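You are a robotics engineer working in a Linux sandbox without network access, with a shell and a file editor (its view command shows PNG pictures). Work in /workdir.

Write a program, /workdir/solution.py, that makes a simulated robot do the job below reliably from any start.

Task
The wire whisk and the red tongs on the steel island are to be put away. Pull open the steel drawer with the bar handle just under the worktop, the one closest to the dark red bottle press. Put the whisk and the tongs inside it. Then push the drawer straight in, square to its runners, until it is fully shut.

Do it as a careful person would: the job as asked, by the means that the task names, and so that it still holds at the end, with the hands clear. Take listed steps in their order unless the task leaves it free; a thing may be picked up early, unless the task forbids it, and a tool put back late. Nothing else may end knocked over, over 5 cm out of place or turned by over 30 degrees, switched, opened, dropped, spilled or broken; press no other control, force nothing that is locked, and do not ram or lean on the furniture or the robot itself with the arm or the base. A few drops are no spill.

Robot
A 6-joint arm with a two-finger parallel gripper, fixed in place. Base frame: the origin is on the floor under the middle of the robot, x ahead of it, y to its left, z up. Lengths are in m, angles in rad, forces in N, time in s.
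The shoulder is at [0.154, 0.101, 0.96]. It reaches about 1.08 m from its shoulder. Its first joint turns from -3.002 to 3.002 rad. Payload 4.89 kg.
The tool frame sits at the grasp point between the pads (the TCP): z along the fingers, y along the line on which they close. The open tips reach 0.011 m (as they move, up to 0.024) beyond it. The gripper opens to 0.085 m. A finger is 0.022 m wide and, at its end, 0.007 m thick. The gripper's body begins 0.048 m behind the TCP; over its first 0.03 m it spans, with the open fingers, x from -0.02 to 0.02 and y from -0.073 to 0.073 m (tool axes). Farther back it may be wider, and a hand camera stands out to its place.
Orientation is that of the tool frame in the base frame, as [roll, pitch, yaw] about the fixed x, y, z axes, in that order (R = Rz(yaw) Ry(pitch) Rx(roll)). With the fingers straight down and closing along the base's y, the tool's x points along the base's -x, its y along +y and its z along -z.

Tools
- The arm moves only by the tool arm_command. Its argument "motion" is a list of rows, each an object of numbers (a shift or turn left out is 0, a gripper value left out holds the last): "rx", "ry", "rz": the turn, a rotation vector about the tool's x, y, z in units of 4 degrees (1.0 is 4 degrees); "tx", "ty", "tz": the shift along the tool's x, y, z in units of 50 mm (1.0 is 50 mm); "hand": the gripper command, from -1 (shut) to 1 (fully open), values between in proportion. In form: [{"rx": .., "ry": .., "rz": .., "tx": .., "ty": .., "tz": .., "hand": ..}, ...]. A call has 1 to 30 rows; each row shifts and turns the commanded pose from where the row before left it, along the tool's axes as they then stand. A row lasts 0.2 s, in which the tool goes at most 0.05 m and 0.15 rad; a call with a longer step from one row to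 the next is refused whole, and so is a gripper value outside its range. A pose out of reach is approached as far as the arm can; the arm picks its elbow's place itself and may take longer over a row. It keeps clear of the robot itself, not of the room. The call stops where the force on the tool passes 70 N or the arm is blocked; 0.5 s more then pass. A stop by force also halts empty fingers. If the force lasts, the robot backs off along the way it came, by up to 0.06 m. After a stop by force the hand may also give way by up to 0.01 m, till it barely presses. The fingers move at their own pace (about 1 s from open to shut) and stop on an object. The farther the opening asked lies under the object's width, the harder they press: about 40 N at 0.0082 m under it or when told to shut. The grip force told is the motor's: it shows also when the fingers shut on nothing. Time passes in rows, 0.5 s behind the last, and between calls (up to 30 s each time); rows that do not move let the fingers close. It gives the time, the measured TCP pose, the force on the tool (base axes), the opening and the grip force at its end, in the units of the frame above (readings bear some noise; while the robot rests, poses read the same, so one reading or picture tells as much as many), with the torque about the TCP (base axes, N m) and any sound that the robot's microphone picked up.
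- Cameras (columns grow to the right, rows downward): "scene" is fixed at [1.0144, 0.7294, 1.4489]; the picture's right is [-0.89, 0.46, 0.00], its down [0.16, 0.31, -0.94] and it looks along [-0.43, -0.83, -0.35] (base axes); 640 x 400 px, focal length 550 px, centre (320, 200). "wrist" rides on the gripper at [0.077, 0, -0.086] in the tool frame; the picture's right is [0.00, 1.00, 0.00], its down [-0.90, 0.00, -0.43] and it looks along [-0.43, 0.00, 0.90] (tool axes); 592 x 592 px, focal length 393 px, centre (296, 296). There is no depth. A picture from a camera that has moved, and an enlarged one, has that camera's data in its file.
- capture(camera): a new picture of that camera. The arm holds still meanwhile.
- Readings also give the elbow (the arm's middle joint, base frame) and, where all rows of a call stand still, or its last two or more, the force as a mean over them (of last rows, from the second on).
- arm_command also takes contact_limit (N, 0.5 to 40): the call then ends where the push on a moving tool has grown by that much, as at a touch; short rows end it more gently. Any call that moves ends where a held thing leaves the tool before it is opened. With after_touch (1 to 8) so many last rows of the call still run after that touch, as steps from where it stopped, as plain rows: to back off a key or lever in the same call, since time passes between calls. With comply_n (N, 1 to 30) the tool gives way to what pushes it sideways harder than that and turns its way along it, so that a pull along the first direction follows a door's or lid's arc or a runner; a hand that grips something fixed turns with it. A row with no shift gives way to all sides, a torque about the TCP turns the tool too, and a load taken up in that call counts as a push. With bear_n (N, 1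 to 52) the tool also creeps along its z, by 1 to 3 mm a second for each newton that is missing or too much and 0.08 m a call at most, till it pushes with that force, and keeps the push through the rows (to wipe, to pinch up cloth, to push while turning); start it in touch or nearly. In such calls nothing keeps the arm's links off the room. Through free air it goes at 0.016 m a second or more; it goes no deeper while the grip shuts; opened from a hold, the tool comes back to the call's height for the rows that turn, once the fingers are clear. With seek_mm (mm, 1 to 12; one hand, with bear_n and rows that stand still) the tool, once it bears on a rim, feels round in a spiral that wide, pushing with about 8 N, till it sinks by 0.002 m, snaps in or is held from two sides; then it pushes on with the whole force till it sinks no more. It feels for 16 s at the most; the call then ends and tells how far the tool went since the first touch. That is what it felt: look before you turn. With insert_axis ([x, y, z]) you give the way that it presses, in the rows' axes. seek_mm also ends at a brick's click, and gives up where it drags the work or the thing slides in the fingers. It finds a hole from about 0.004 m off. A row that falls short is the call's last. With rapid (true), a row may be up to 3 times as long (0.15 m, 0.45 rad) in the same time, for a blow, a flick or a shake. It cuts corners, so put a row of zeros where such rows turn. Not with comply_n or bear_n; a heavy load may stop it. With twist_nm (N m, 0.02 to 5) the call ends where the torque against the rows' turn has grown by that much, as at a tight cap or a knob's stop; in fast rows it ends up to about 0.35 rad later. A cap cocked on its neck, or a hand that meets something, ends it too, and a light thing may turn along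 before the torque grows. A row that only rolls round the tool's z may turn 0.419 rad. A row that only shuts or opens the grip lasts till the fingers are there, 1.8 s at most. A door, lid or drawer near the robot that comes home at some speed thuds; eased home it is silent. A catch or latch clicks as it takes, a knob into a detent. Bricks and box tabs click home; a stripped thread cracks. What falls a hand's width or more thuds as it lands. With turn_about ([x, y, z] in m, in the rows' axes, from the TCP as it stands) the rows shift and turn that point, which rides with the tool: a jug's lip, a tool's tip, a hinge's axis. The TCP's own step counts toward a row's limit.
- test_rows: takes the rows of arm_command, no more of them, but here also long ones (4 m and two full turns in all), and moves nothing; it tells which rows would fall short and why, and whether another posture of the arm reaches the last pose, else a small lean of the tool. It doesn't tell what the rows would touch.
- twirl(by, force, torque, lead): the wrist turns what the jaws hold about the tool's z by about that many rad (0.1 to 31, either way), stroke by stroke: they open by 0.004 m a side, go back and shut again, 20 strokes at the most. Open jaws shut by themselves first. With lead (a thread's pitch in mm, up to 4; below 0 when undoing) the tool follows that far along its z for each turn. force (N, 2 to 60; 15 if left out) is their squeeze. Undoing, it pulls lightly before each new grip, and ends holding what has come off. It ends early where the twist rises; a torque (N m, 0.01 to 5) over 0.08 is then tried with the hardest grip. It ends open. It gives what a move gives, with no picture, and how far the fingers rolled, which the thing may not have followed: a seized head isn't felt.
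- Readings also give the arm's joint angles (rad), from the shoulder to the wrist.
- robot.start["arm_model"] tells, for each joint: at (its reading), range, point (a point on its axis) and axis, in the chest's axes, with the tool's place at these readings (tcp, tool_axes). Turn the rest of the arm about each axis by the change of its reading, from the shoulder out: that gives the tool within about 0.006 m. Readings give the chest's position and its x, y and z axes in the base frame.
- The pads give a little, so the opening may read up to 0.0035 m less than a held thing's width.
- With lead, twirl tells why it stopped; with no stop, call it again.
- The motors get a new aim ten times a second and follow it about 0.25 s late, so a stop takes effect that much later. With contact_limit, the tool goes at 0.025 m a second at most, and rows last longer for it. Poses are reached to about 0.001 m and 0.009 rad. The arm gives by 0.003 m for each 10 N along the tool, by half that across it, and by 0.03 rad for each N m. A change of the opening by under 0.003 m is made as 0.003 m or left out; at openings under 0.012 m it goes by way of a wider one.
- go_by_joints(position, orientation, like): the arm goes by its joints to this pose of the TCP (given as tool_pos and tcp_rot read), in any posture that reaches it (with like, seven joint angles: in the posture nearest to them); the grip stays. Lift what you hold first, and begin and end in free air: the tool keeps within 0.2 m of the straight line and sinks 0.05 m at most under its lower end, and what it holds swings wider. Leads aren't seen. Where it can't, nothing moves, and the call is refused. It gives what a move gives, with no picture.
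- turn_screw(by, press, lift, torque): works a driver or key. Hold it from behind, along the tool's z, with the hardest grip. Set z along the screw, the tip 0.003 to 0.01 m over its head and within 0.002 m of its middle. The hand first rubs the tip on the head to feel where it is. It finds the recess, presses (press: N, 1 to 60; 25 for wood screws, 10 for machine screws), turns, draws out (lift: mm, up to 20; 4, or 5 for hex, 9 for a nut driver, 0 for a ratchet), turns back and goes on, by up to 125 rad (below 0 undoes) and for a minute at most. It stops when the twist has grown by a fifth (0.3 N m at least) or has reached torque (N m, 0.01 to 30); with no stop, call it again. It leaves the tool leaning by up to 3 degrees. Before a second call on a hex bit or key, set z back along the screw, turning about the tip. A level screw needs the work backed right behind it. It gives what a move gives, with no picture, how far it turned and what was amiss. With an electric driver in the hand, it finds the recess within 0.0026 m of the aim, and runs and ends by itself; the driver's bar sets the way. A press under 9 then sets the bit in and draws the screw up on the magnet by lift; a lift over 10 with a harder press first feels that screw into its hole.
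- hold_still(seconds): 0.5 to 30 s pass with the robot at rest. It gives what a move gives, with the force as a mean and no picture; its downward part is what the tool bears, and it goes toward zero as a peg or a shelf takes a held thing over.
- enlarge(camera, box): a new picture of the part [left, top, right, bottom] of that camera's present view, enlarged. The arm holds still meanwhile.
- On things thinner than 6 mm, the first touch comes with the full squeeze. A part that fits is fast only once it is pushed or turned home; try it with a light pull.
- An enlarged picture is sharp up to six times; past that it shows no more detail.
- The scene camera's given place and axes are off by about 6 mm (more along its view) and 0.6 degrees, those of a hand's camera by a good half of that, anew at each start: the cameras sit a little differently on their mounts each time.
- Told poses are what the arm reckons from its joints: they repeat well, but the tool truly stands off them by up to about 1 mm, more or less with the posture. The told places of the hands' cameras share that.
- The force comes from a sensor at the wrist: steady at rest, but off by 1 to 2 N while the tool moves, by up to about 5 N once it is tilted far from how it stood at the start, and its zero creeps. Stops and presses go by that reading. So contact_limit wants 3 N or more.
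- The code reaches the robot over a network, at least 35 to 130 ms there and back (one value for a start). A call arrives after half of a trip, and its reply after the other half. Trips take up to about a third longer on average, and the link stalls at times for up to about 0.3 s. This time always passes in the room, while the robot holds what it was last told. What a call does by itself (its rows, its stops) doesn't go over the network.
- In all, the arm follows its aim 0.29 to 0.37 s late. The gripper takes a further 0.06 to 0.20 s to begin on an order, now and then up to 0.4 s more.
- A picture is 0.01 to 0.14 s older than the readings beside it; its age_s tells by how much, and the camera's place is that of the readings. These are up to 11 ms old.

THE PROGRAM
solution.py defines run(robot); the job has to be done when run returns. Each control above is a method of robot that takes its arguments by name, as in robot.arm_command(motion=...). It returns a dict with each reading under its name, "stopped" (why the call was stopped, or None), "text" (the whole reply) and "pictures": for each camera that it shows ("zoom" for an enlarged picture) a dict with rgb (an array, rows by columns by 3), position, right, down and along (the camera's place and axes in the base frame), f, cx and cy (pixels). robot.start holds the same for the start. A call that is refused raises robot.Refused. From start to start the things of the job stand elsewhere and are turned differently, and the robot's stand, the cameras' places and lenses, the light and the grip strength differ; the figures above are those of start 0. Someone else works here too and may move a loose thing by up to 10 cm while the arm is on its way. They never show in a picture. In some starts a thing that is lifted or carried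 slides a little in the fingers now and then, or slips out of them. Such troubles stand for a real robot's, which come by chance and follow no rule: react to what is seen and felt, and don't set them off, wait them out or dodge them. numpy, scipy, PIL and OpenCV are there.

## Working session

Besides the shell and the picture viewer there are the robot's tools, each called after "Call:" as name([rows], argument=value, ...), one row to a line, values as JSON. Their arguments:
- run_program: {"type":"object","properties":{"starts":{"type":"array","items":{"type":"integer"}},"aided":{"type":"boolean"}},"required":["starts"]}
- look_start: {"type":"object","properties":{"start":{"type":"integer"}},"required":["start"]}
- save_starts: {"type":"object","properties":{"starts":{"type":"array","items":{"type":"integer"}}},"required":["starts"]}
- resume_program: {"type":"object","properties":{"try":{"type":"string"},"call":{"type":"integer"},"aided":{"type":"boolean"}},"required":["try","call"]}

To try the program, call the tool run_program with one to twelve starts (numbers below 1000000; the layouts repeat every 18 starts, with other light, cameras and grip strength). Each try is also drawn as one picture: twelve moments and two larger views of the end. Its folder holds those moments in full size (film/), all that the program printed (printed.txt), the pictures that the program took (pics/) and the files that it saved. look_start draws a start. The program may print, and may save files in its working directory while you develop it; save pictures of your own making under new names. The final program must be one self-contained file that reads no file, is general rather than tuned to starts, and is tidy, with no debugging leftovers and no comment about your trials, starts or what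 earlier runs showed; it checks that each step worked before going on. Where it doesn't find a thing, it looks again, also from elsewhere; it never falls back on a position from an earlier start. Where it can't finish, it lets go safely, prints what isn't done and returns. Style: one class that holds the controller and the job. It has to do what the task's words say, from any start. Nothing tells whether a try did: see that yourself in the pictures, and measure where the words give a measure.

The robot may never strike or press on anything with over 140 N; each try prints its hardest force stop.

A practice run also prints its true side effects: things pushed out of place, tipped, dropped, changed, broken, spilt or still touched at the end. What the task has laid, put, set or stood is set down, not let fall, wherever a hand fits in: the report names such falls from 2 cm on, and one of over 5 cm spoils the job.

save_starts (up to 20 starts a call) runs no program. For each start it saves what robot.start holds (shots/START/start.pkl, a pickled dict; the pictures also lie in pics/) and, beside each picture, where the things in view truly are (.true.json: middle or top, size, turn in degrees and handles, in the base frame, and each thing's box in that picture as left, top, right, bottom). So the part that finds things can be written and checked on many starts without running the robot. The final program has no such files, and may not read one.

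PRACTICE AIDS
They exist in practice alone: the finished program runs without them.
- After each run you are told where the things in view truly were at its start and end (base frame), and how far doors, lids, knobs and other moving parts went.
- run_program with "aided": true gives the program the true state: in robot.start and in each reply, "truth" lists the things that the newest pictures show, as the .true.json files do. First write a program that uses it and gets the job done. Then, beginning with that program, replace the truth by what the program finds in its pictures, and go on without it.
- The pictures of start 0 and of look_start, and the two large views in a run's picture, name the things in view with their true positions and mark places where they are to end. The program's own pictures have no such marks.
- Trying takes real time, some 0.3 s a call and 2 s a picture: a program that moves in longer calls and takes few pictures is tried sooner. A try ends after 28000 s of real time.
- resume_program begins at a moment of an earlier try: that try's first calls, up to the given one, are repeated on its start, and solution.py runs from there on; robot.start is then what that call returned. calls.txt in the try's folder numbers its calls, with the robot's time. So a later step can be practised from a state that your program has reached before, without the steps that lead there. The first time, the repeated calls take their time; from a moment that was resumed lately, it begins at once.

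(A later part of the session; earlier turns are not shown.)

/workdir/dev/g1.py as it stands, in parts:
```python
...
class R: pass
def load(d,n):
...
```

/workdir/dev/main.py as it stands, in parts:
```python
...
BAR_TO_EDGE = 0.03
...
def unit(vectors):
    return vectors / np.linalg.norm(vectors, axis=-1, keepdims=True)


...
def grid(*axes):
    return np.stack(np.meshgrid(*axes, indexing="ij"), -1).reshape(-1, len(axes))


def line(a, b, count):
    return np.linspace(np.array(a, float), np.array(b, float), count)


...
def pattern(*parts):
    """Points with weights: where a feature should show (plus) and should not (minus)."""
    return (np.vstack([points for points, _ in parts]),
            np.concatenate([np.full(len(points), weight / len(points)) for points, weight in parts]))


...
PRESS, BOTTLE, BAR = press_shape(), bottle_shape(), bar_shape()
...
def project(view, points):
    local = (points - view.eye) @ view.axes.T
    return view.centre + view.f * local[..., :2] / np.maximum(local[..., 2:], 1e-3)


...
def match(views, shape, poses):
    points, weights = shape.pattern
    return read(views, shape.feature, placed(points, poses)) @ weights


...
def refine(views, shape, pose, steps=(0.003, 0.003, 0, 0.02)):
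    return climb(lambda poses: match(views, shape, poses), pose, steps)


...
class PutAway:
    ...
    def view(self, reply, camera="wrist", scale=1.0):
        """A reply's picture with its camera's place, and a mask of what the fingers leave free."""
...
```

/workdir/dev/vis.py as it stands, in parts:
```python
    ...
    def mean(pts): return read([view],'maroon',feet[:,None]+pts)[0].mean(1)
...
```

View /workdir/pics/s1.png

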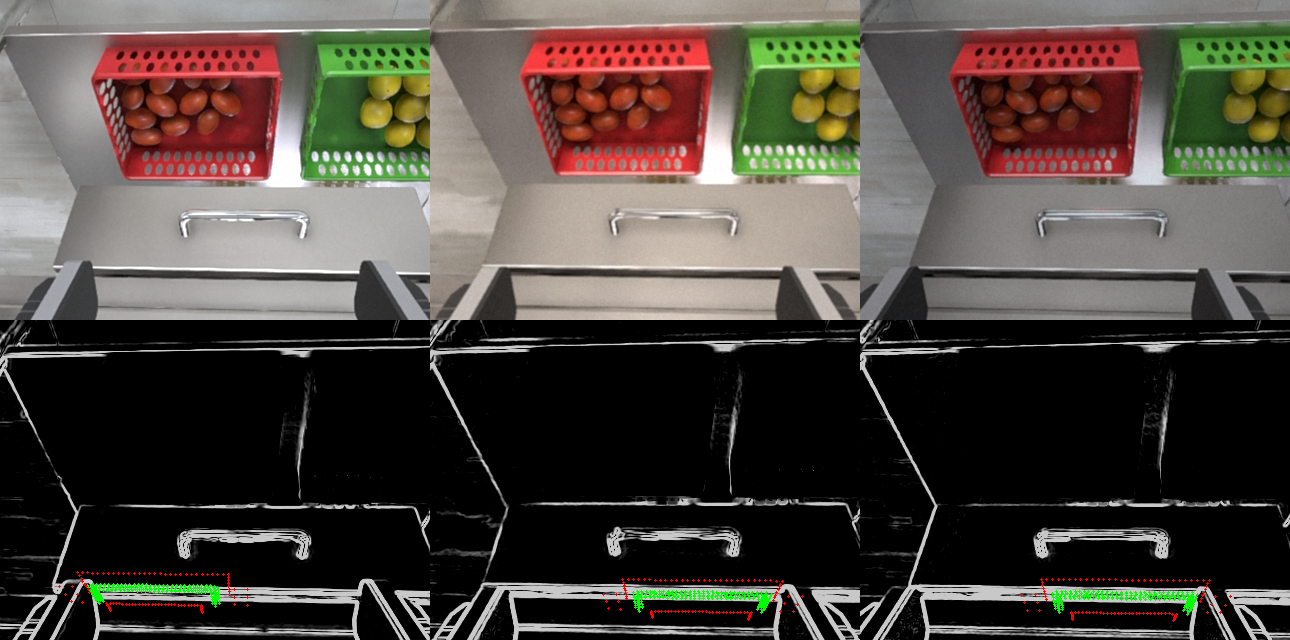

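```bash
cd /workdir/dev && cat > h11.py <<'EOF'
from g1 import *
from multiprocessing import Pool
import copy
ds=[d.split('/')[-1] for pat in ('018*','019*','021*','022*','030*') for d in sorted(glob.glob('/workdir/runs/'+pat))]
def bow(half, out, z):
    return np.vstack([line((-half, out, z), (half, out, z), 30), grid([-half, half], np.linspace(out, -0.036, 8), [z])])
metal = np.vstack([bow(0.072, 0, z) for z in (-0.004, 0, 0.004)] + [bow(0.068, -0.004, 0), bow(0.076, 0.004, 0)])
beside = np.vstack([bow(0.088, 0.012, -0.012), bow(0.056, -0.018, 0.012)])
old = grid([-0.11, -0.095, 0.095, 0.11], [-0.04, -0.02, 0], [0])
on = grid([-0.11, -0.095, 0.095, 0.11], [0], [-0.004,0,0.004])
V=[pattern((metal,1.0),(beside,-0.6),(old,-0.4)),pattern((metal,1.0),(beside,-0.6),(on,-0.7)),pattern((metal,1.0),(beside,-0.6),(old,-0.2),(on,-0.5)),pattern((metal,1.0),(beside,-0.6),(on,-1.0))]
def one(d):
    me,_=load(d,5); bar0=me.bar.copy(); bar0[1]=me.edge+BAR_TO_EDGE
    views=[me.view(load(d,n)[1]) for n in (1,2,3)]; front=me.view(load(d,4)[1])
    poses = grid(np.arange(-0.35, 0.35, 0.006), np.arange(0.15, 0.25, 0.02), np.arange(-0.25, -0.05, 0.005), [0.0])
    px=project(front,poses[:,:3]); far=np.linalg.norm(px-project(front,bar0),axis=1)>35; res=[]
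    for v in V:
        B=copy.copy(BAR); B.pattern=v; sc=match([front],B,poses); out=[]
        for k in (sc.argmax(),np.where(far,sc,-9).argmax()):
            bar=poses[k]
            sight = bar + np.outer(np.arange(-0.08, 0.08, 0.003), np.r_[unit(bar[:3] - front.eye), 0])
            bar = sight[match([front, *views], B, sight).argmax()]
            bar, q = refine([front, *views], B, bar, (0.002, 0.002, 0.002, 0)); out+=[sc[k],q if k==sc.argmax() or np.linalg.norm(bar[:3]-bar0)>0.02 else 0]
            if k==sc.argmax(): b=bar[:3]
        res.append(out+list(b*1000))
    return res
if __name__=='__main__':
    cv2.setNumThreads(1)
    with Pool(2) as P: R=np.array(P.map(one,ds))
    for j in range(len(V)):
        r=R[:,j]; print(j,'margin',np.sort(r[:,0]-r[:,2])[:3],'true all',np.sort(r[:,1])[:3],'false all',np.sort(r[:,3])[-2:],'pos mean',r[:,4:].mean(0).round(1),'sd',r[:,4:].std(0).round(1),'max change',np.abs(r[:,4:]-R[:,0,4:]).max(0).round(1))
EOF
python3 h11.py
```

```text
0 margin [0.08 0.1  0.1 ] true all [0.56 0.6  0.6 ] false all [0.52 0.56] pos mean [ 151.3  191.9 -134.2] sd [1.6 1.6 3.2] max change [0. 0. 0.]
1 margin [0.2  0.2  0.23] true all [0.51 0.57 0.57] false all [0.34 0.39] pos mean [ 151.2  191.1 -134.9] sd [1.8 2.1 4. ] max change [2.6 4.6 7.6]
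2 margin [0.18 0.22 0.23] true all [0.52 0.57 0.57] false all [0.34 0.39] pos mean [ 151.4  191.1 -135.2] sd [1.7 1.9 3.7] max change [2.6 4.5 7.6]
3 margin [0.27 0.28 0.29] true all [0.5  0.55 0.56] false all [0.3  0.33] pos mean [ 151.3  190.6 -135. ] sd [2.  2.2 3.8] max change [3.1 4.7 6.8]
```

```bash
cd /workdir && cmp dev/main.py solution.py; wc -l solution.py; cat solution.py | sed -n 1,420p
```

```text
1129 solution.py
"""Put the whisk and the tongs away in the drawer next to the bottle press.

Things are found by fitting their shapes to camera pictures. Once the press is found, all
work is done in the island's frame: its origin is on the worktop under the press's base
plate, x runs along the front edge, y points out of the front and z up.

A thing's pose is (x, y, z, yaw). A tool pose is (x, y, z, yaw, roll, pitch): with no turn
the fingers point down and close along y; roll leans the hand toward one finger and pitch
leans it about the line on which the fingers close.
"""
from contextlib import suppress
from itertools import product
from types import SimpleNamespace

import cv2
import numpy as np
from scipy import ndimage
from scipy.spatial import cKDTree
from scipy.spatial.transform import Rotation

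ALONG, OUT, UP = np.eye(3)
FINGERS_DOWN = np.diag([1.0, -1.0, -1.0])
FULL_OPENING = 0.085
ARM_RADIUS, REACH = 0.05, 1.08
WORKTOP_HEIGHT = 0.9
WORKTOP_THICKNESS = 0.037
APRON_SETBACK, APRON_BOTTOM = 0.015, -0.078

# The drawer, measured from the middle of its bar.
BAR_THICKNESS = 0.012
BAR_TO_EDGE = 0.03
DRAWER_HALF_WIDTH = 0.205
DRAWER_FRONT, DRAWER_BACK = -0.06, -0.47
DRAWER_FLOOR, DRAWER_RIM = -0.066, 0.04

# Clearances that count as ample. Room is measured in shares of these.
ARM_GAP, HAND_GAP, FINGER_GAP, LOAD_GAP, JOINT_GAP = 0.03, 0.02, 0.008, 0.018, 0.2
LEAST_ROOM = 0.3
MOST_TROUBLES = 12
JOINT_RANGES = np.array([[-0.3, 1.9], [0.15, 2.7], [0.3, 2.8], [-3.05, 3.05]])

# Heights over the worktop: of a lying thing's axis, and of the tool as it carries and as it hovers.
HOLD_HEIGHT, CARRY_HEIGHT, HOVER_HEIGHT = 0.013, 0.08, 0.14

# Makes turns and shifts of the tool comparable.
POSE_SCALE = np.array([1, 1, 1, 0.15, 0.15, 0.15])


# ---------------------------------------------------------------- geometry

def unit(vectors):
    return vectors / np.linalg.norm(vectors, axis=-1, keepdims=True)


def dot(a, b):
    return (a * b).sum(-1)


def ramp(values, low, high):
    return np.clip((values - low) / (high - low), 0.0, 1.0)


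def grid(*axes):
    return np.stack(np.meshgrid(*axes, indexing="ij"), -1).reshape(-1, len(axes))


def line(a, b, count):
    return np.linspace(np.array(a, float), np.array(b, float), count)


def ring(radius, z, count=12):
    around = np.linspace(0, 2 * np.pi, count, endpoint=False)
    return np.c_[radius * np.cos(around), radius * np.sin(around), np.full(count, z)]


def mirrored(points):
    """The points and their mirror images across the x-z plane."""
    images = np.array(points, float)
    images[:, 1] *= -1
    return np.vstack([points, images])


def yawed(yaw):
    return Rotation.from_rotvec(np.multiply.outer(yaw, UP)).as_matrix()


def placed(points, poses):
    """A thing's own points, with the thing at each of these poses."""
    return points @ np.swapaxes(yawed(poses[..., 3]), -1, -2) + poses[..., None, :3]


def attitude(poses):
    """The tool's axes, as columns, at each of these tool poses."""
    turns = Rotation.from_euler("ZXY", poses[..., 3:].reshape(-1, 3)).as_matrix()
    return (turns @ FINGERS_DOWN).reshape(*poses.shape[:-1], 3, 3)


def tool_pose(position, axes):
    return np.r_[position, Rotation.from_matrix(axes @ FINGERS_DOWN).as_euler("ZXY")]


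def shifted(poses, shifts):
    return poses + np.concatenate([shifts, np.zeros_like(shifts)], -1)


def backward(poses):
    """Per unit of height, the way back from these tool poses in the plane of the fingers' lean."""
    way = -attitude(poses * [1, 1, 1, 1, 1, 0])[..., 2]
    return way / way[..., 2:]


def raised(poses, ways, height):
    return shifted(poses, (height - poses[..., 2:3]) * ways)


def sweep(corners, step, turn):
    """Tool poses along a path through the corners, at most a step and a turn apart."""
    poses = [corners[0]]
    for a, b in zip(corners, corners[1:]):
        size = max(np.linalg.norm((b - a)[:3]) / step, np.linalg.norm((b - a)[3:]) / turn)
        poses.extend(line(a, b, int(size) + 2)[1:])
    return np.array(poses)


def block(low, high):
    """Points that fill a box."""
    return grid(*[np.linspace(a, b, int(np.ceil((b - a) / 0.008)) + 1) for a, b in zip(low, high)])


def skin(*chains):
    """Points on the surface of balls, given as rows of (x, y, z, radius)."""
    balls = np.vstack(chains)
    ways = grid(*[[-2.0, -1.0, 0.0, 1.0, 2.0]] * 3)
    ways = unit(ways[np.abs(ways).max(1) == 2])
    return (balls[:, None, :3] + balls[:, None, 3:] * ways).reshape(-1, 3)


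# ---------------------------------------------------------------- path search

def span(moves):
    return np.linalg.norm(moves * POSE_SCALE, axis=-1)


def connect(ends, is_free, random):
    """A chain of free poses between the ends, from two random trees that grow till they meet."""
    low = ends.min(0) - [0.2, 0.1, 0.0, 1.8, 0.4, 0.15]
    high = ends.max(0) + [0.15, 0.1, 0.22, 1.8, 0.4, 0.15]
    nodes, parents = [ends[:1], ends[1:]], [[0], [0]]

    def chain(tree, node):
        return [nodes[tree][node]] + (chain(tree, parents[tree][node]) if node else [])

    for own, other in [(0, 1), (1, 0)] * 120:
        tree = cKDTree(nodes[own] * POSE_SCALE)
        closest = np.argsort(tree.query(nodes[other] * POSE_SCALE)[0])[:100]
        partners = random.choice(closest, 15)
        targets = np.vstack([nodes[other][partners], random.uniform(low, high, (60, 6))])
        distance, near = tree.query(targets * POSE_SCALE)
        starts = nodes[own][near]
        steps = (targets - starts) * np.minimum(1, 0.05 / (distance + 1e-9))[:, None]
        steps[15:] *= random.random((60, 6)) < 0.7
        free = is_free(line(starts, starts + steps, 5)[1:]).all(0)
        for met in np.flatnonzero(free[:15] & (distance[:15] < 0.05))[:1]:
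            path = np.array(chain(own, near[met])[::-1] + chain(other, partners[met]))
            return path[::-1] if own else path
        nodes[own] = np.vstack([nodes[own], (starts + steps)[free]])
        parents[own].extend(near[free])
    return None


def prune(path, is_free):
    """Leaves out the corners that a straight move can skip."""
    kept = [0]
    while kept[-1] < len(path) - 1:
        reachable = (i for i in range(len(path) - 1, kept[-1] + 1, -1)
                     if is_free(sweep(path[[kept[-1], i]], 0.012, 0.06)).all())
        kept.append(next(reachable, kept[-1] + 1))
    return path[kept]


def polish(path, penalty, spread, random):
    """Moves a path's corners, by the cross-entropy method, to make it short and its penalty low."""
    best = mean = path
    spread = np.outer(np.r_[0, np.full(len(path) - 2, spread), 0], [1, 1, 0.6, 6, 2, 1])
    for _ in range(12):
        paths = np.concatenate([[best], random.normal(mean, spread, (100, *path.shape))])
        counts = (span(np.diff(mean, axis=0)) / 0.025).astype(int) + 3
        poses = np.concatenate([line(paths[:, i], paths[:, i + 1], n)[1:] for i, n in enumerate(counts)])
        legs, penalties = span(np.diff(paths, axis=1)), penalty(poses)
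        elite = paths[np.argsort((legs + legs**2).sum(1) + penalties.max(0) + 2 * penalties.mean(0))[:12]]
        best, mean, spread = elite[0], elite.mean(0), 0.4 * spread + 0.6 * elite.std(0)
    return best


# ---------------------------------------------------------------- the robot's body

# Balls round the hand: x, y when shut, y per unit of opening, z, radius, ample gap.
HAND = np.vstack([
    [[0.083, 0, 0, -0.095, 0.022, HAND_GAP], [0.05, 0, 0, -0.11, 0.015, HAND_GAP],
     [-0.045, 0, 0, -0.11, 0.02, HAND_GAP], [0, 0, 0, -0.07, 0.025, HAND_GAP]],
    *[[[0, side * 0.045, side * 0.1, -0.07, 0.021, HAND_GAP],
       [0, side * 0.018, side * 0.5, -0.03, 0.016, HAND_GAP]]
      + [[x, side * 0.004, side * 0.5, z, 0.004, FINGER_GAP]
         for x in (-0.008, 0.008) for z in (0.02, 0.008, -0.006)]
      for side in (-1, 1)]])

# The robot's own mast and head, from its chest.
MAST = skin(line((-0.107, -0.175, 0.0, 0.05), (-0.107, -0.175, 0.55, 0.05), 30),
            line((-0.04, -0.057, 0.5, 0.025), (0.0, -0.057, 0.5, 0.025), 3))


def arm_posture(position, axes, shoulder):
    """Joint angles (all but the first wrist joint) and points along the links, elbow up."""
    x, z = axes[..., 0], axes[..., 2]
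    wrist = position - 0.242 * z
    dx, dy, _ = (wrist - shoulder).T
    swing = np.arctan2(dy, dx) - np.arcsin(0.134 / np.maximum(np.hypot(dx, dy), 0.134))
    ahead = np.stack([np.cos(swing), np.sin(swing), np.zeros_like(swing)], -1)
    left = np.cross(UP, ahead)
    link = unit(np.cross(z, left))
    knee = wrist - 0.1 * link
    far, high = dot(knee - shoulder, ahead), knee[:, 2] - shoulder[2]
    upper, fore = 0.425, 0.392
    bend = np.arccos(np.clip((far**2 + high**2 - upper**2 - fore**2) / (2 * upper * fore), -1, 1))
    lean = np.arctan2(far, high) - np.arctan2(fore * np.sin(bend), upper + fore * np.cos(bend))
    twist = np.arctan2(dot(np.cross(x, link), z), -dot(x, link))
    joints = np.stack([swing, lean, bend, np.arccos(dot(z, left)), twist], -1)
    elbow = shoulder + upper * (ahead * np.sin(lean)[:, None] + UP * np.cos(lean)[:, None])
    forearm_end = knee - 0.127 * left
    links = np.vstack([line(elbow + 0.007 * left, forearm_end, 10),
                       line(forearm_end - 0.02 * left, knee, 4),
                       line(knee + 0.03 * link, wrist + 0.01 * link, 3),
                       line(wrist - 0.02 * z, position - 0.105 * z, 5)])
    return joints, np.swapaxes(links, 0, 1)


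def finger_drop(poses, opening):
    """How far the lowest corner of a fingertip lies under the tool point."""
    reach = 0.024 - 0.057 * (1 - np.sqrt(1 - (opening / 0.114 - 0.087) ** 2))
    x, y, z = np.moveaxis(np.abs(attitude(poses)[..., 2, :]), -1, 0)
    return 0.011 * x + (opening / 2 + 0.005) * y + reach * z


# ---------------------------------------------------------------- shapes of things

def pattern(*parts):
    """Points with weights: where a feature should show (plus) and should not (minus)."""
    return (np.vstack([points for points, _ in parts]),
            np.concatenate([np.full(len(points), weight / len(points)) for points, weight in parts]))


def press_shape():
    def border(margin):
        x, y = 0.065 + margin, 0.085 + margin
        return np.vstack([mirrored(line((-x, y, 0.006), (x, y, 0.006), 14)),
                          grid([-x, x], np.linspace(-y, y, 14), [0.006])])

    bolts = grid([-0.057, -0.049, 0.049, 0.057], [-0.077, -0.069, 0.069, 0.077], [0.011])
    middle = grid(np.linspace(-0.04, 0.04, 5), np.linspace(-0.06, 0.06, 7), [0.008])
    frame = skin(line((0, -0.05, 0.02, 0.02), (0, -0.05, 0.23, 0.02), 22),
                 line((0, -0.05, 0.235, 0.03), (0, -0.05, 0.26, 0.03), 3),
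                 line((0, -0.05, 0.25, 0.014), (0, -0.115, 0.56, 0.016), 30),
                 line((0, -0.045, 0.33, 0.02), (0, -0.065, 0.33, 0.02), 3))
    return SimpleNamespace(
        feature="maroon", balance=0.0,
        pattern=pattern((middle, 0.4), (border(-0.0035), 0.6), (border(0.0035), -0.4),
                        (border(0.015), -0.3), (bolts, -0.3)),
        solid=np.vstack([frame, bolts, block((-0.065, -0.085, 0.007), (0.065, 0.085, 0.007))]))


def bottle_shape():
    return SimpleNamespace(
        feature="green",
        pattern=pattern((line((0, 0, 0), (0, 0, 0.21), 15), 0.5),
                        (np.vstack([ring(0.024, 0.002), ring(0.024, 0.1)]), 0.5),
                        (ring(0.04, 0.0), -0.3)),
        solid=skin(line((0, 0, 0.02, 0.03), (0, 0, 0.12, 0.03), 8),
                   line((0, 0, 0.12, 0.03), (0, 0, 0.208, 0.014), 8)))


def bar_shape():
    def bow(half, out, z):
        return np.vstack([line((-half, out, z), (half, out, z), 30),
                          grid([-half, half], np.linspace(out, -0.036, 8), [z])])

    metal = [bow(0.072, 0, z) for z in (-0.004, 0, 0.004)] + [bow(0.068, -0.004, 0), bow(0.076, 0.004, 0)]
    beside = [bow(0.088, 0.012, -0.012), bow(0.056, -0.018, 0.012)]
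    beyond = grid([-0.11, -0.095, 0.095, 0.11], [-0.04, -0.02, 0], [0])
    x = DRAWER_HALF_WIDTH
    walls = [block((-x - 0.02, DRAWER_FRONT, DRAWER_FLOOR), (x + 0.02, -0.04, DRAWER_RIM + 0.015)),
             block((-0.078, -0.04, 0), (0.078, 0.006, 0.006))]
    walls += [block((side, DRAWER_BACK, DRAWER_FLOOR), (side, DRAWER_FRONT, DRAWER_RIM)) for side in (-x, x)]
    walls += [block((-x, DRAWER_BACK, DRAWER_FLOOR), (x, DRAWER_BACK, DRAWER_RIM))]
    return SimpleNamespace(
        feature="steel", solid=np.vstack(walls),
        pattern=pattern((np.vstack(metal), 1.0), (np.vstack(beside), -0.6), (beyond, -0.4)))


def whisk_shape():
    """The origin is where the handle meets the wires, and x points to the balloon."""
    def radius(x):
        return np.interp(x, [0.0, 0.03, 0.06, 0.09, 0.115, 0.135, 0.15, 0.16, 0.165],
                         [0.005, 0.009, 0.016, 0.024, 0.027, 0.025, 0.019, 0.01, 0.0])

    def handle(*offsets):
        return mirrored(grid(np.linspace(-0.11, -0.008, 18), offsets, [0.013]))

    def balls(count):
        x = np.linspace(-0.11, 0.14, count)
        return np.c_[x, np.zeros(count), np.interp(x, [-0.11, 0, 0.115], [0.01, 0.016, 0.027]),
                     np.maximum(radius(x), 0.01)]

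    x, y = grid(np.arange(0.002, 0.165, 0.005), np.linspace(-0.028, 0.028, 15)).T
    wires = np.c_[x, y, 0.016 + 0.1 * x][np.abs(y) <= radius(x)]
    x, margin = grid(np.linspace(0, 0.163, 28), [0.009, 0.015]).T
    halo = mirrored(np.c_[x, radius(x) + margin, 0.016 + 0.1 * x])
    return SimpleNamespace(
        name="whisk", feature="wire", least_match=0.46,
        pattern=pattern((wires, 0.55), (halo, -0.4), (handle(0.0045, 0.009), 0.45), (handle(0.018, 0.024), -0.3),
                        (grid([-0.15, -0.14, -0.13], [-0.008, 0, 0.008], [0.011]), -0.15),
                        (grid([0.178, 0.188, 0.198], np.linspace(-0.016, 0.016, 5), [0.03]), -0.15)),
        solid=skin(balls(40)), carried=balls(12),
        holds=np.arange(-0.09, -0.015, 0.01), balance=-0.03,
        width=lambda at: np.full(np.shape(at), 0.02), squeezed=(0.017, 0.024), roll_cost=0.3)


def tongs_shape():
    """The origin is at the hinge, and x points to the tips. A grip presses the arms together."""
    def half_width(x):
        return 0.005 + 0.115 * x

    def arms(x, margin=0.0, z=0.018):
        return mirrored(np.c_[x, half_width(x) + margin, np.full(len(x), z)])

    red = np.r_[np.linspace(0.02, 0.163, 30), np.linspace(0.212, 0.26, 10)]
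    hinge = grid([-0.016, -0.006, 0.006], [-0.005, 0.005], [0.02])
    metal = np.vstack([arms(np.linspace(-0.02, 0.265, 45), z=z) for z in (0.008, 0.022)])
    return SimpleNamespace(
        name="tongs", feature="scarlet", least_match=0.38,
        pattern=pattern((arms(red, z=0.014), 0.45), (arms(red, z=0.022), 0.45), (hinge, 0.1),
                        (arms(red, 0.014), -0.4), (arms(red[12:], -0.014), -0.3),
                        (arms(np.linspace(0.175, 0.2, 6)), -0.1), (arms(np.linspace(0.28, 0.3, 6)), -0.1)),
        solid=skin(np.c_[metal, np.full(len(metal), 0.004)]),
        carried=line((-0.01, 0, 0.015, 0.014), (0.255, 0, 0.015, 0.018), 12),
        holds=np.arange(0.04, 0.2, 0.015), balance=0.115,
        width=lambda at: 2 * half_width(at + 0.01) + 0.008, squeezed=(0.009, 0.018), roll_cost=1.0)


PRESS, BOTTLE, BAR = press_shape(), bottle_shape(), bar_shape()
WHISK, TONGS = whisk_shape(), tongs_shape()


# ---------------------------------------------------------------- vision

def feature_maps(picture):
    """Per pixel, how strongly each feature shows, with the camera's colour cast taken out."""
    rgb = cv2.GaussianBlur(picture.astype(np.float32), (0, 0), 0.7)
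    top, low = rgb.max(2), rgb.min(2)
    grey = rgb[(top < 235) & (low > 40) & (top - low < 0.25 * top)]
    cast = np.median(grey / grey.mean(1, keepdims=True), 0) if len(grey) else 1.0
    light = np.log(rgb.mean(2) + 25)
    edge = np.hypot(cv2.Sobel(light, -1, 1, 0), cv2.Sobel(light, -1, 0, 1)) / 8
    detail = cv2.GaussianBlur(np.abs(light - cv2.GaussianBlur(light, (0, 0), 2)), (0, 0), 1)
    unburnt = 1 - ramp(top, 225, 250) * ramp(low, 150, 200)
    r, g, b = np.moveaxis(rgb / cast, 2, 0)
    red = (r - g) / (r + g + 20) * unburnt
    warm = (g - b) / (g + b + 20) * unburnt
    green = (2 * g - r - b) / (2 * g + r + b + 40)
    orange = ramp((g - b) / (np.abs(r - b) + 20), 0.13, 0.2)
    thin_red = cv2.morphologyEx(red, cv2.MORPH_TOPHAT, np.ones((21, 21), np.uint8))
    coloured = np.maximum(ramp(np.abs(red), 0.1, 0.2), ramp(warm, 0.12, 0.22))
    plain = 1 - cv2.dilate(coloured, np.ones((7, 7), np.uint8))
    return dict(edge=edge,
                maroon=ramp(red, 0.05, 0.16) * (1 - ramp(warm, 0.07, 0.14)),
                scarlet=ramp(thin_red, 0.04, 0.25) * ramp(red, 0.2, 0.4) * (1 - orange),
                steel=ramp(edge, 0.015, 0.07) * plain,
                wire=ramp(detail, 0.015, 0.06) * plain,
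                green=ramp(green, 0.025, 0.07) * (1 - ramp(warm, 0.2, 0.3)),
                yellow=ramp(warm, 0.15, 0.3))


def project(view, points):
    local = (points - view.eye) @ view.axes.T
    return view.centre + view.f * local[..., :2] / np.maximum(local[..., 2:], 1e-3)


def lookup(image, pixels):
    return ndimage.map_coordinates(image, [pixels[..., 1], pixels[..., 0]], order=1)


def read(views, feature, points):
    """The feature's mean strength at these points over the views that show them."""
    total, seen = 0.0, 0.0
    for view in views:
        pixels = project(view, points)
        total = total + lookup(view.maps[feature] * view.seen, pixels)
        seen = seen + lookup(view.seen, pixels)
    return total / np.maximum(seen, 1.0)


def match(views, shape, poses):
    points, weights = shape.pattern
    return read(views, shape.feature, placed(points, poses)) @ weights


def climb(score, start, steps):
    """Hill climbing with shrinking steps; gives the best place and its score."""
    best, steps = np.array(start, float), np.array(steps, float)
    moves = grid(*[[0.0, -1.0, 1.0] if step else [0.0] for step in steps])
    for _ in range(6):
        for _ in range(6):
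            scores = score(best + moves * steps)
            best = best + moves[scores.argmax()] * steps
            if scores.argmax() == 0:
                break
        steps /= 1.7
    return best, scores.max()


def refine(views, shape, pose, steps=(0.003, 0.003, 0, 0.02)):
```

```bash
cd /workdir && sed -n 420,800p solution.py
```

```text
def refine(views, shape, pose, steps=(0.003, 0.003, 0, 0.02)):
    return climb(lambda poses: match(views, shape, poses), pose, steps)


def search(views, shape, low, high, cell=0.0025):
    """The best pose and match of a shape whose balance point is on the level rectangle from low to high."""
    points, weights = shape.pattern
    points = points - shape.balance * ALONG
    half = int(np.linalg.norm(points[:, :2], axis=1).max() / cell) + 2
    xs, ys = (np.arange(low[i] - half * cell, high[i] + half * cell, cell) for i in (0, 1))
    plane = grid(xs, ys, [low[2]]).reshape(len(xs), len(ys), 3)
    height = np.average(points[:, 2], weights=np.abs(weights))
    image = cv2.GaussianBlur(read(views, shape.feature, plane + height * UP).astype(np.float32), (0, 0), 0.8)
    inner = np.s_[half:-half, half:-half]
    found = []
    for yaw in np.radians(np.arange(0, 360, 3)):
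        kernel = np.zeros((2 * half + 1, 2 * half + 1), np.float32)
        cells = np.rint(points @ yawed(yaw).T / cell).astype(int) + half
        np.add.at(kernel, (cells[:, 0], cells[:, 1]), weights)
        scores = cv2.filter2D(image, -1, kernel)[inner]
        at = np.unravel_index(scores.argmax(), scores.shape)
        found.append((scores[at], np.r_[plane[inner][at] - shape.balance * yawed(yaw)[:, 0], yaw]))
    found.sort(key=lambda entry: -entry[0])
    return max((refine(views, shape, pose) for _, pose in found[:3]), key=lambda fit: fit[1])


def find_column(view, base):
    """Roughly where a dark red column on a plate stands on the worktop, within reach from the base."""
    feet = grid(np.arange(-0.3, REACH, 0.008), np.arange(-REACH, REACH, 0.008), [0.0])
    feet = base + feet[np.linalg.norm(feet, axis=1) < REACH]
    post = np.outer([0.02, 0.04, 0.06, 0.08, 0.15, 0.17, 0.19, 0.21, 0.23], UP)
    side = 0.04 * view.axes[0]
    points, weights = pattern((post, 1.0), (np.vstack([post[2:] + side, post[2:] - side]), -1.0),
                              (ring(0.045, 0.007, 8), 0.8), (ring(0.17, 0.0, 8), -0.5))
    return feet[(read([view], "maroon", feet[:, None] + points) @ weights).argmax()]


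def find_bottles(views, low, high):
    """The poses of the green bottles that stand on the rectangle from low to high."""
    poses = grid(np.arange(low[0], high[0], 0.008), np.arange(low[1], high[1], 0.008), [0.0], [0.0])
    scores = match(views, BOTTLE, poses)
    bottles = []
    while scores.max() > 0.55:
        pose = poses[scores.argmax()]
        scores[np.linalg.norm(poses - pose, axis=1) < 0.06] = 0
        pose, _ = refine(views, BOTTLE, pose, (0.003, 0.003, 0, 0))
        if all(np.linalg.norm(pose - other) > 0.055 for other in bottles):
            bottles.append(pose)
    return np.reshape(bottles, (-1, 4))


def find_clutter(views, low, high):
    """Points on top of the low yellow things in the box from low to high."""
    points = grid(np.arange(low[0], high[0], 0.004), np.arange(low[1], high[1], 0.004), [(low[2] + high[2]) / 2])
    points = points[read(views, "yellow", points) > 0.7]
    return np.vstack([points, points + (high[2] - low[2]) / 2 * UP])


def camera_offset(views):
    """How far the hand camera sits from its told place, from the open fingers' edges."""
    edges = ramp(np.min([view.maps["edge"] for view in views], 0), 0.0, 0.05)
    edges = cv2.GaussianBlur(edges, (0, 0), 1.0)
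    y = FULL_OPENING / 2
    outline = mirrored(np.vstack([line((0.011, y + 0.0013, -0.0265), (0.011, y + 0.0013, 0.008), 16),
                                  line((0.011, y + 0.007, -0.0265), (0.011, y + 0.007, -0.004), 10),
                                  line((-0.011, y, -0.0265), (-0.011, y, 0.006), 20),
                                  line((0.011, y + 0.0013, -0.0265), (0.011, y + 0.007, -0.0265), 6)]))
    view = views[-1]

    def score(offsets):
        points = (outline - offsets[:, None]) @ attitude(view.tool).T + view.tool[:3]
        return lookup(edges, project(view, points)).mean(1)

    steps = np.arange(-0.012, 0.0121, 0.0008)
    offsets = grid(steps, steps, 1.3 * steps)
    offset, quality = climb(score, offsets[score(offsets).argmax()], [0.0005] * 3)
    return offset if quality > 0.6 else np.zeros(3)


# ---------------------------------------------------------------- the controller and the job

class PutAway:
    """Opens the drawer, lays the whisk and the tongs in it and shuts it."""

    def __init__(self, robot):
        self.robot = robot
        self.state = robot.start
        self.random = np.random.default_rng(0)
        self.frame = np.array([0.0, 0.0, WORKTOP_HEIGHT, 0.0])
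        self.camera_offset = np.zeros(3)
        self.first_look = None
        self.edge = np.inf
        self.bar = self.shut_bar = self.shut_grip = None
        self.runner = OUT
        self.obstacles = {"bottles": np.empty((0, 3)), "clutter": np.empty((0, 3))}
        self.left = {thing.name: thing for thing in (WHISK, TONGS)}
        self.lies_at = {}
        self.alarms = dict.fromkeys(self.left, 0)
        self.failed_grasps = []
        self.load = None
        self.way_out = None

    # ------------------------------------------------------------ readings

    def local(self, point):
        return (np.array(point) - self.frame[:3]) @ yawed(self.frame[3])

    @property
    def shoulder(self):
        first_joint = self.robot.start["arm_model"]["point"][0]
        return self.local(np.add(self.robot.start["chest position"], first_joint))

    @property
    def floor(self):
        return self.bar[2] + DRAWER_FLOOR

    def pose_in(self, reply):
        axes = yawed(-self.frame[3]) @ Rotation.from_euler("xyz", reply["tcp_rot"]).as_matrix()
        return self.unwound(tool_pose(self.local(reply["tool_pos"]), axes))

    @property
    def pose(self):
        return self.pose_in(self.state)

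    @property
    def opening(self):
        return self.state["gripper_width"]

    def unwound(self, poses):
        """The same tool poses with yaws that change evenly with the last joint."""
        flat = poses.reshape(-1, 6).copy()
        joints, _ = arm_posture(flat[:, :3], attitude(flat), self.shoulder)
        flat[:, 3] += 2 * np.pi * np.round((np.pi + joints[:, 0] - joints[:, 4] - flat[:, 3]) / (2 * np.pi))
        return flat.reshape(poses.shape)

    def snap(self):
        """The latest readings with a new picture of the hand camera."""
        return {**self.state, "pictures": self.robot.capture(camera="wrist")["pictures"]}

    def view(self, reply, camera="wrist", scale=1.0):
        """A reply's picture with its camera's place, and a mask of what the fingers leave free."""
        def scaled(image):
            return cv2.resize(image, None, fx=scale, fy=scale, interpolation=cv2.INTER_AREA)

        picture, tool = reply["pictures"][camera], self.pose_in(reply)
        eye, seen = self.local(picture["position"]), np.ones(picture["rgb"].shape[:2], np.float32)
        if camera == "wrist":
            eye += attitude(tool) @ self.camera_offset
            middle, gap = int(picture["cx"]), max(int(4 * picture["f"] * reply["gripper_width"]) - 8, 0)
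            seen[335:] = 0
            seen[335:530, middle - gap:middle + gap] = 1
        return SimpleNamespace(
            maps=feature_maps(scaled(picture["rgb"])), seen=scaled(seen), eye=eye, tool=tool,
            axes=np.array([picture["right"], picture["down"], picture["along"]]) @ yawed(self.frame[3]),
            f=scale * picture["f"], centre=scale * np.array([picture["cx"], picture["cy"]]) - 0.5)

    # ------------------------------------------------------------ planning

    def scene(self, *without):
        """Search trees of the obstacles, and of the plan view of the worktop's loose things."""
        def tree(points):
            return cKDTree(points, balanced_tree=False, compact_nodes=False)

        clouds = [cloud for name, cloud in self.obstacles.items() if name not in without]
        mast = self.local(MAST + self.robot.start["chest position"])
        loose = np.vstack([self.obstacles["bottles"], self.obstacles["clutter"]])
        return SimpleNamespace(solid=tree(np.vstack([mast, *clouds])), loose=tree(loose[:, :2]))

    def ground(self, points):
        """The height of what lies under these points: the worktop, else the drawer's floor."""
        low = -0.3 if self.bar is None else self.floor
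        return np.where((points[..., 1] < self.edge) & (points[..., 2] > -WORKTOP_THICKNESS), 0.0, low)

    def room(self, poses, scene, opening, load=None, landing=False):
        """At each tool pose, the tightest clearance as a share of an ample one.

        When landing, the fingertips and the load may touch what lies under them. Otherwise the
        load has to be where it could slip: over the worktop or the drawer, and over nothing loose.
        """
        flat = poses.reshape(-1, 6)
        axes = attitude(flat)
        joints, links = arm_posture(flat[:, :3], axes, self.shoulder)
        body = HAND if load is None else np.vstack([HAND, load.balls])
        opening = np.broadcast_to(opening, poses.shape[:-1]).reshape(-1, 1, 1)
        offsets = body[:, [0, 1, 3]] + opening * np.outer(body[:, 2], OUT)
        centres = np.concatenate([links, flat[:, None, :3] + offsets @ np.swapaxes(axes, 1, 2)], 1)
        radii, gaps = np.vstack([np.tile([ARM_RADIUS, ARM_GAP], (links.shape[1], 1)), body[:, 4:]]).T
        heights = centres[..., 2] - self.ground(centres)
        if landing:
            heights[:, gaps < HAND_GAP] = np.inf
        distances = np.minimum(heights, scene.solid.query(centres, eps=0.05, distance_upper_bound=0.1)[0])
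        shares = [(distances - radii) / gaps, (joints[:, 1:] - JOINT_RANGES[:, 0]) / JOINT_GAP,
                  (JOINT_RANGES[:, 1] - joints[:, 1:]) / JOINT_GAP,
                  (3.4 - np.abs(np.pi + joints[:, :1] - flat[:, 3:4])) / JOINT_GAP]
        if load is not None and not landing:
            carried = centres[:, -len(load.balls):]
            beside = scene.loose.query(carried[..., :2], distance_upper_bound=0.06)[0]
            x, y, _ = carried.mean(1).T
            in_drawer = np.minimum(DRAWER_HALF_WIDTH - np.abs(x - self.bar[0]), self.bar[1] + DRAWER_FRONT - y)
            shares += [(beside - load.balls[:, 4]) / LOAD_GAP, np.maximum(in_drawer, self.edge - y)[:, None] / 0.08]
        return np.minimum(np.hstack(shares).min(1), 1.5).reshape(poses.shape[:-1])

    def route(self, start, goal, opening, load=None):
        """The corners of a clear path, or None. A load is kept low."""
        scene, ends = self.scene(load and load.thing.name), np.array([start, goal])
        room_at_ends = self.room(ends, scene, opening, load)

        def lack(poses, wanted):
            """How much room is missing. Near a tight end of the path less is asked for."""
            near_ends = (room_at_ends - 0.15 + 4 * span(poses[..., None, :] - ends)).min(-1)
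            return np.maximum(np.minimum(wanted, near_ends) - self.room(poses, scene, opening, load), 0)

        def penalty(poses):
            return 2 * lack(poses, 1.2) + (load is not None) * np.maximum(poses[..., 2] - CARRY_HEIGHT, 0)

        def is_clear(path, wanted):
            return not lack(sweep(path, 0.012, 0.06), wanted).any()

        if is_clear(ends, 0.8):
            return ends
        path = line(start, goal, 4)
        path[1:-1, 2] = ends[:, 2].max()
        path = polish(path, penalty, 0.06, self.random)
        if is_clear(path, 0.8):
            return path
        for wanted in (0.8, 0.55, LEAST_ROOM):
            def is_free(poses):
                return lack(poses, wanted) == 0

            path = connect(ends, is_free, self.random)
            if path is not None:
                path = prune(path, is_free)
                smooth = polish(path, penalty, 0.012, self.random)
                return smooth if is_clear(smooth, wanted - 0.05) else path
        return None

    def room_between(self, low, high, scene, opening, load=None):
        """For pairs of tool poses, the least room on the straight way from one down to the other."""
        room, opening = np.full(len(low), np.inf), np.broadcast_to(opening, len(low))
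        for share in (0.0, 0.5, 1.0, 0.1, 0.2, 0.3, 0.4, 0.65, 0.8):
            live = room > LEAST_ROOM
            poses = (low + share * (high - low))[live]
            room[live] = np.minimum(room[live], self.room(poses, scene, opening[live], load, landing=True))
        return room

    def grasps(self, thing, scene):
        """The best way to grasp the thing with the hand either way round, the better one first."""
        pose, inside = self.lies_at[thing.name], self.is_in_drawer(thing)
        rolls = np.arange(-35, 36, 7) if inside else np.arange(-20, 21, 5)
        at, flip, roll, pitch, gap, rise = grid(
            thing.holds, [0, np.pi], np.radians(rolls), np.radians(np.arange(-35, 36, 7)),
            [0.005, 0.008, 0.012], [0.002, 0.011]).T
        opening = np.minimum(thing.width(at) + 2 * gap, FULL_OPENING)
        poses = np.c_[placed(np.outer(at, ALONG) + HOLD_HEIGHT * UP, pose), pose[3] + flip, roll, pitch]
        height = rise + np.maximum(finger_drop(poses, opening), finger_drop(poses, 0.02))
        fingers = attitude(poses)[..., 2]
        depth = (HOLD_HEIGHT - height) / fingers[:, 2]
        poses = self.unwound(shifted(poses, -depth[:, None] * fingers))
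        ways = backward(poses) if inside else np.tile(UP, (len(poses), 1))
        room = self.room_between(poses, raised(poses, ways, HOVER_HEIGHT), scene, opening)
        cost = (25 * np.abs(at - thing.balance) + 1.5 * np.abs(roll) + 0.5 * np.abs(pitch) - 30 * gap
                + 150 * rise + 0.05 * np.abs(poses[:, 3] - self.pose[3]) - 2 * np.minimum(room, 1.2)
                + sum(1 - ramp(span(poses - failed), 0.01, 0.04) for failed in self.failed_grasps))
        ranked = [i for i in np.argsort(cost) if room[i] > LEAST_ROOM]
        for i in ranked[:1] + [i for i in ranked if flip[i] != flip[ranked[0]]][:1]:
            to_hand = attitude(np.r_[0, 0, 0, flip[i], 0, pitch[i]])
            origin = depth[i] * UP - [at[i], 0, HOLD_HEIGHT] @ to_hand
            x, y, z = (origin + thing.carried[:, :3] @ to_hand).T
            yield SimpleNamespace(
                thing=thing, grasp=poses[i], way=ways[i], origin=origin, flip=flip[i],
                opening=opening[i], width=sum(thing.squeezed) / 2, released=thing.width(at[i]) + 0.01,
                balls=np.c_[x, y, np.zeros_like(x), z, thing.carried[:, 3], np.full_like(x, LOAD_GAP)])

    def resting(self, load, poses):
        """How the load lies in the drawer when it is let go at these tool poses."""
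        rest = poses[..., :4] - [0, 0, 0, load.flip]
        rest[..., :3] += attitude(poses) @ load.origin
        rest[..., 2] = self.floor
        return rest

    def free_place(self, load, scene):
        """The tool pose that lays the load across a free part of the drawer's floor, or None.

        The first thing goes as far back as it can, to leave room for the second.
        """
        side, y, yaw, roll = grid([-0.02, 0, 0.02], np.arange(self.edge - 0.04, self.bar[1] - 0.08, 0.005),
                                  np.radians([-6, 0, 6, 174, 180, 186]), np.radians(np.arange(-35, 36, 7))).T
        poses = np.c_[self.bar[0] + side, y, np.zeros_like(y), yaw, roll, np.full_like(y, load.grasp[5])]
        poses[:, :2] -= (attitude(poses) @ load.balls[:, [0, 1, 3]].mean(0))[:, :2]
        poses[:, 2] = self.floor + 0.002 + finger_drop(poses, load.width)
        poses = self.unwound(poses)
        room = self.room_between(poses, raised(poses, backward(poses), CARRY_HEIGHT), scene, load.released, load)
        live = room > LEAST_ROOM
        if not live.any():
            return None
        cost = (load.thing.roll_cost * np.abs(roll) + 3 * np.abs(side) + 0.5 * np.abs(np.sin(yaw))
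                + (15 if len(self.left) > 1 else 1) * y + 0.08 * np.abs(poses[:, 3] - load.grasp[3])
                - 2 * np.minimum(room, 0.8))[live]
        lying = placed(load.thing.solid[::97], self.resting(load, poses[live]))
        cost -= 50 * np.minimum(scene.solid.query(lying, distance_upper_bound=0.02)[0].min(1), 0.015)
        return poses[live][cost.argmin()]

    def plan(self):
        """Which thing to take next and how, where to lay it and the path between, or None.

        The hand comes close to small, low things only where there is no other way.
        """
        things = [thing for name, thing in self.left.items() if name in self.lies_at]
        for low_things, thing in product([(), ("clutter", "contents")], things):
            scene = self.scene(thing.name, *low_things)
            for load in self.grasps(thing, self.scene(*low_things)):
                lifted = raised(load.grasp, load.way, CARRY_HEIGHT)
                lift = line(shifted(load.grasp, 0.04 * load.way), lifted, 12)
                load.place = self.free_place(load, scene)
                if load.place is None or self.room(lift, scene, load.width, load, landing=True).min() < 0:
                    continue
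                above = raised(load.place, backward(load.place), CARRY_HEIGHT)
                load.path = self.route(lifted, above, load.width, load)
                if load.path is not None:
                    return load
        return None

    # ------------------------------------------------------------ motion

    def follow(self, corners, step=0.04, **options):
        """Moves through the corners and tells whether the arm was stopped on the way."""
        poses = sweep([self.pose, *np.repeat(corners, 2, axis=0)[:-1]], step, max(3.5 * step, 0.05))
        axes = attitude(poses)
        shifts = np.einsum("nij,ni->nj", axes[:-1], np.diff(poses[:, :3], axis=0)) / 0.05
        turns = Rotation.from_matrix(np.swapaxes(axes[:-1], 1, 2) @ axes[1:]).as_rotvec() / np.radians(4)
        rows = [dict(zip(("tx", "ty", "tz", "rx", "ry", "rz"), row)) for row in np.c_[shifts, turns].tolist()]
        for first in range(0, len(rows), 30):
            self.state = self.robot.arm_command(motion=rows[first:first + 30], **options)
            if self.state["stopped"]:
                return True
        return False

    def nudge(self, shift, step=0.04, **options):
        return self.follow([shifted(self.pose, shift)], step, **options)

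    def is_at(self, pose, within=0.01):
        miss = self.pose - pose
        return np.linalg.norm(miss[:3]) < within and np.linalg.norm(miss[3:]) < 5 * within

    def go(self, goal):
        """Goes to a pose in free air by a clear path."""
        goal = self.unwound(goal)
        for _ in range(3):
            before = self.pose
            path = self.route(before, goal, self.opening, self.load)
            if path is None:
                break
            stopped = self.follow(path[1:], 0.04 if self.load is None else 0.025)
            self.check_load()
            if self.is_at(goal):
                return
            if stopped:
                self.nudge(0.03 * unit(before[:3] - self.pose[:3] + 0.01 * UP))
        raise RuntimeError("the arm found no way to where it had to go")

    def grip(self, opening):
        hand = float(np.clip(2 * opening / FULL_OPENING - 1, -1, 1))
        self.state = self.robot.arm_command(motion=[{"hand": hand}])
        return self.opening

    def check_load(self):
        if self.load is not None and self.opening < 0.5 * self.load.width:
            name, self.load = self.load.thing.name, None
            raise RuntimeError(f"the {name} slipped from the fingers")

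    def look(self, eye, target, right=ALONG):
        """Aims the hand camera at the target from the eye, or from a little nearer, and gives its reply."""
        along = unit(np.subtract(target, eye))
        right = unit(right - along * dot(right, along))
        start = self.view(self.robot.start)
        to_camera = attitude(start.tool).T @ start.axes.T
        axes = np.c_[right, np.cross(along, right), along] @ to_camera.T
        pose = tool_pose(eye - axes @ attitude(start.tool).T @ (start.eye - start.tool[:3]), axes)
        poses = self.unwound(shifted(pose, np.outer([0.0, 0.02, 0.04, 0.06, 0.08], along)))
        self.go(poses[np.minimum(self.room(poses, self.scene(), FULL_OPENING), 0.5).argmax()])
        if self.opening < FULL_OPENING - 0.003:
```

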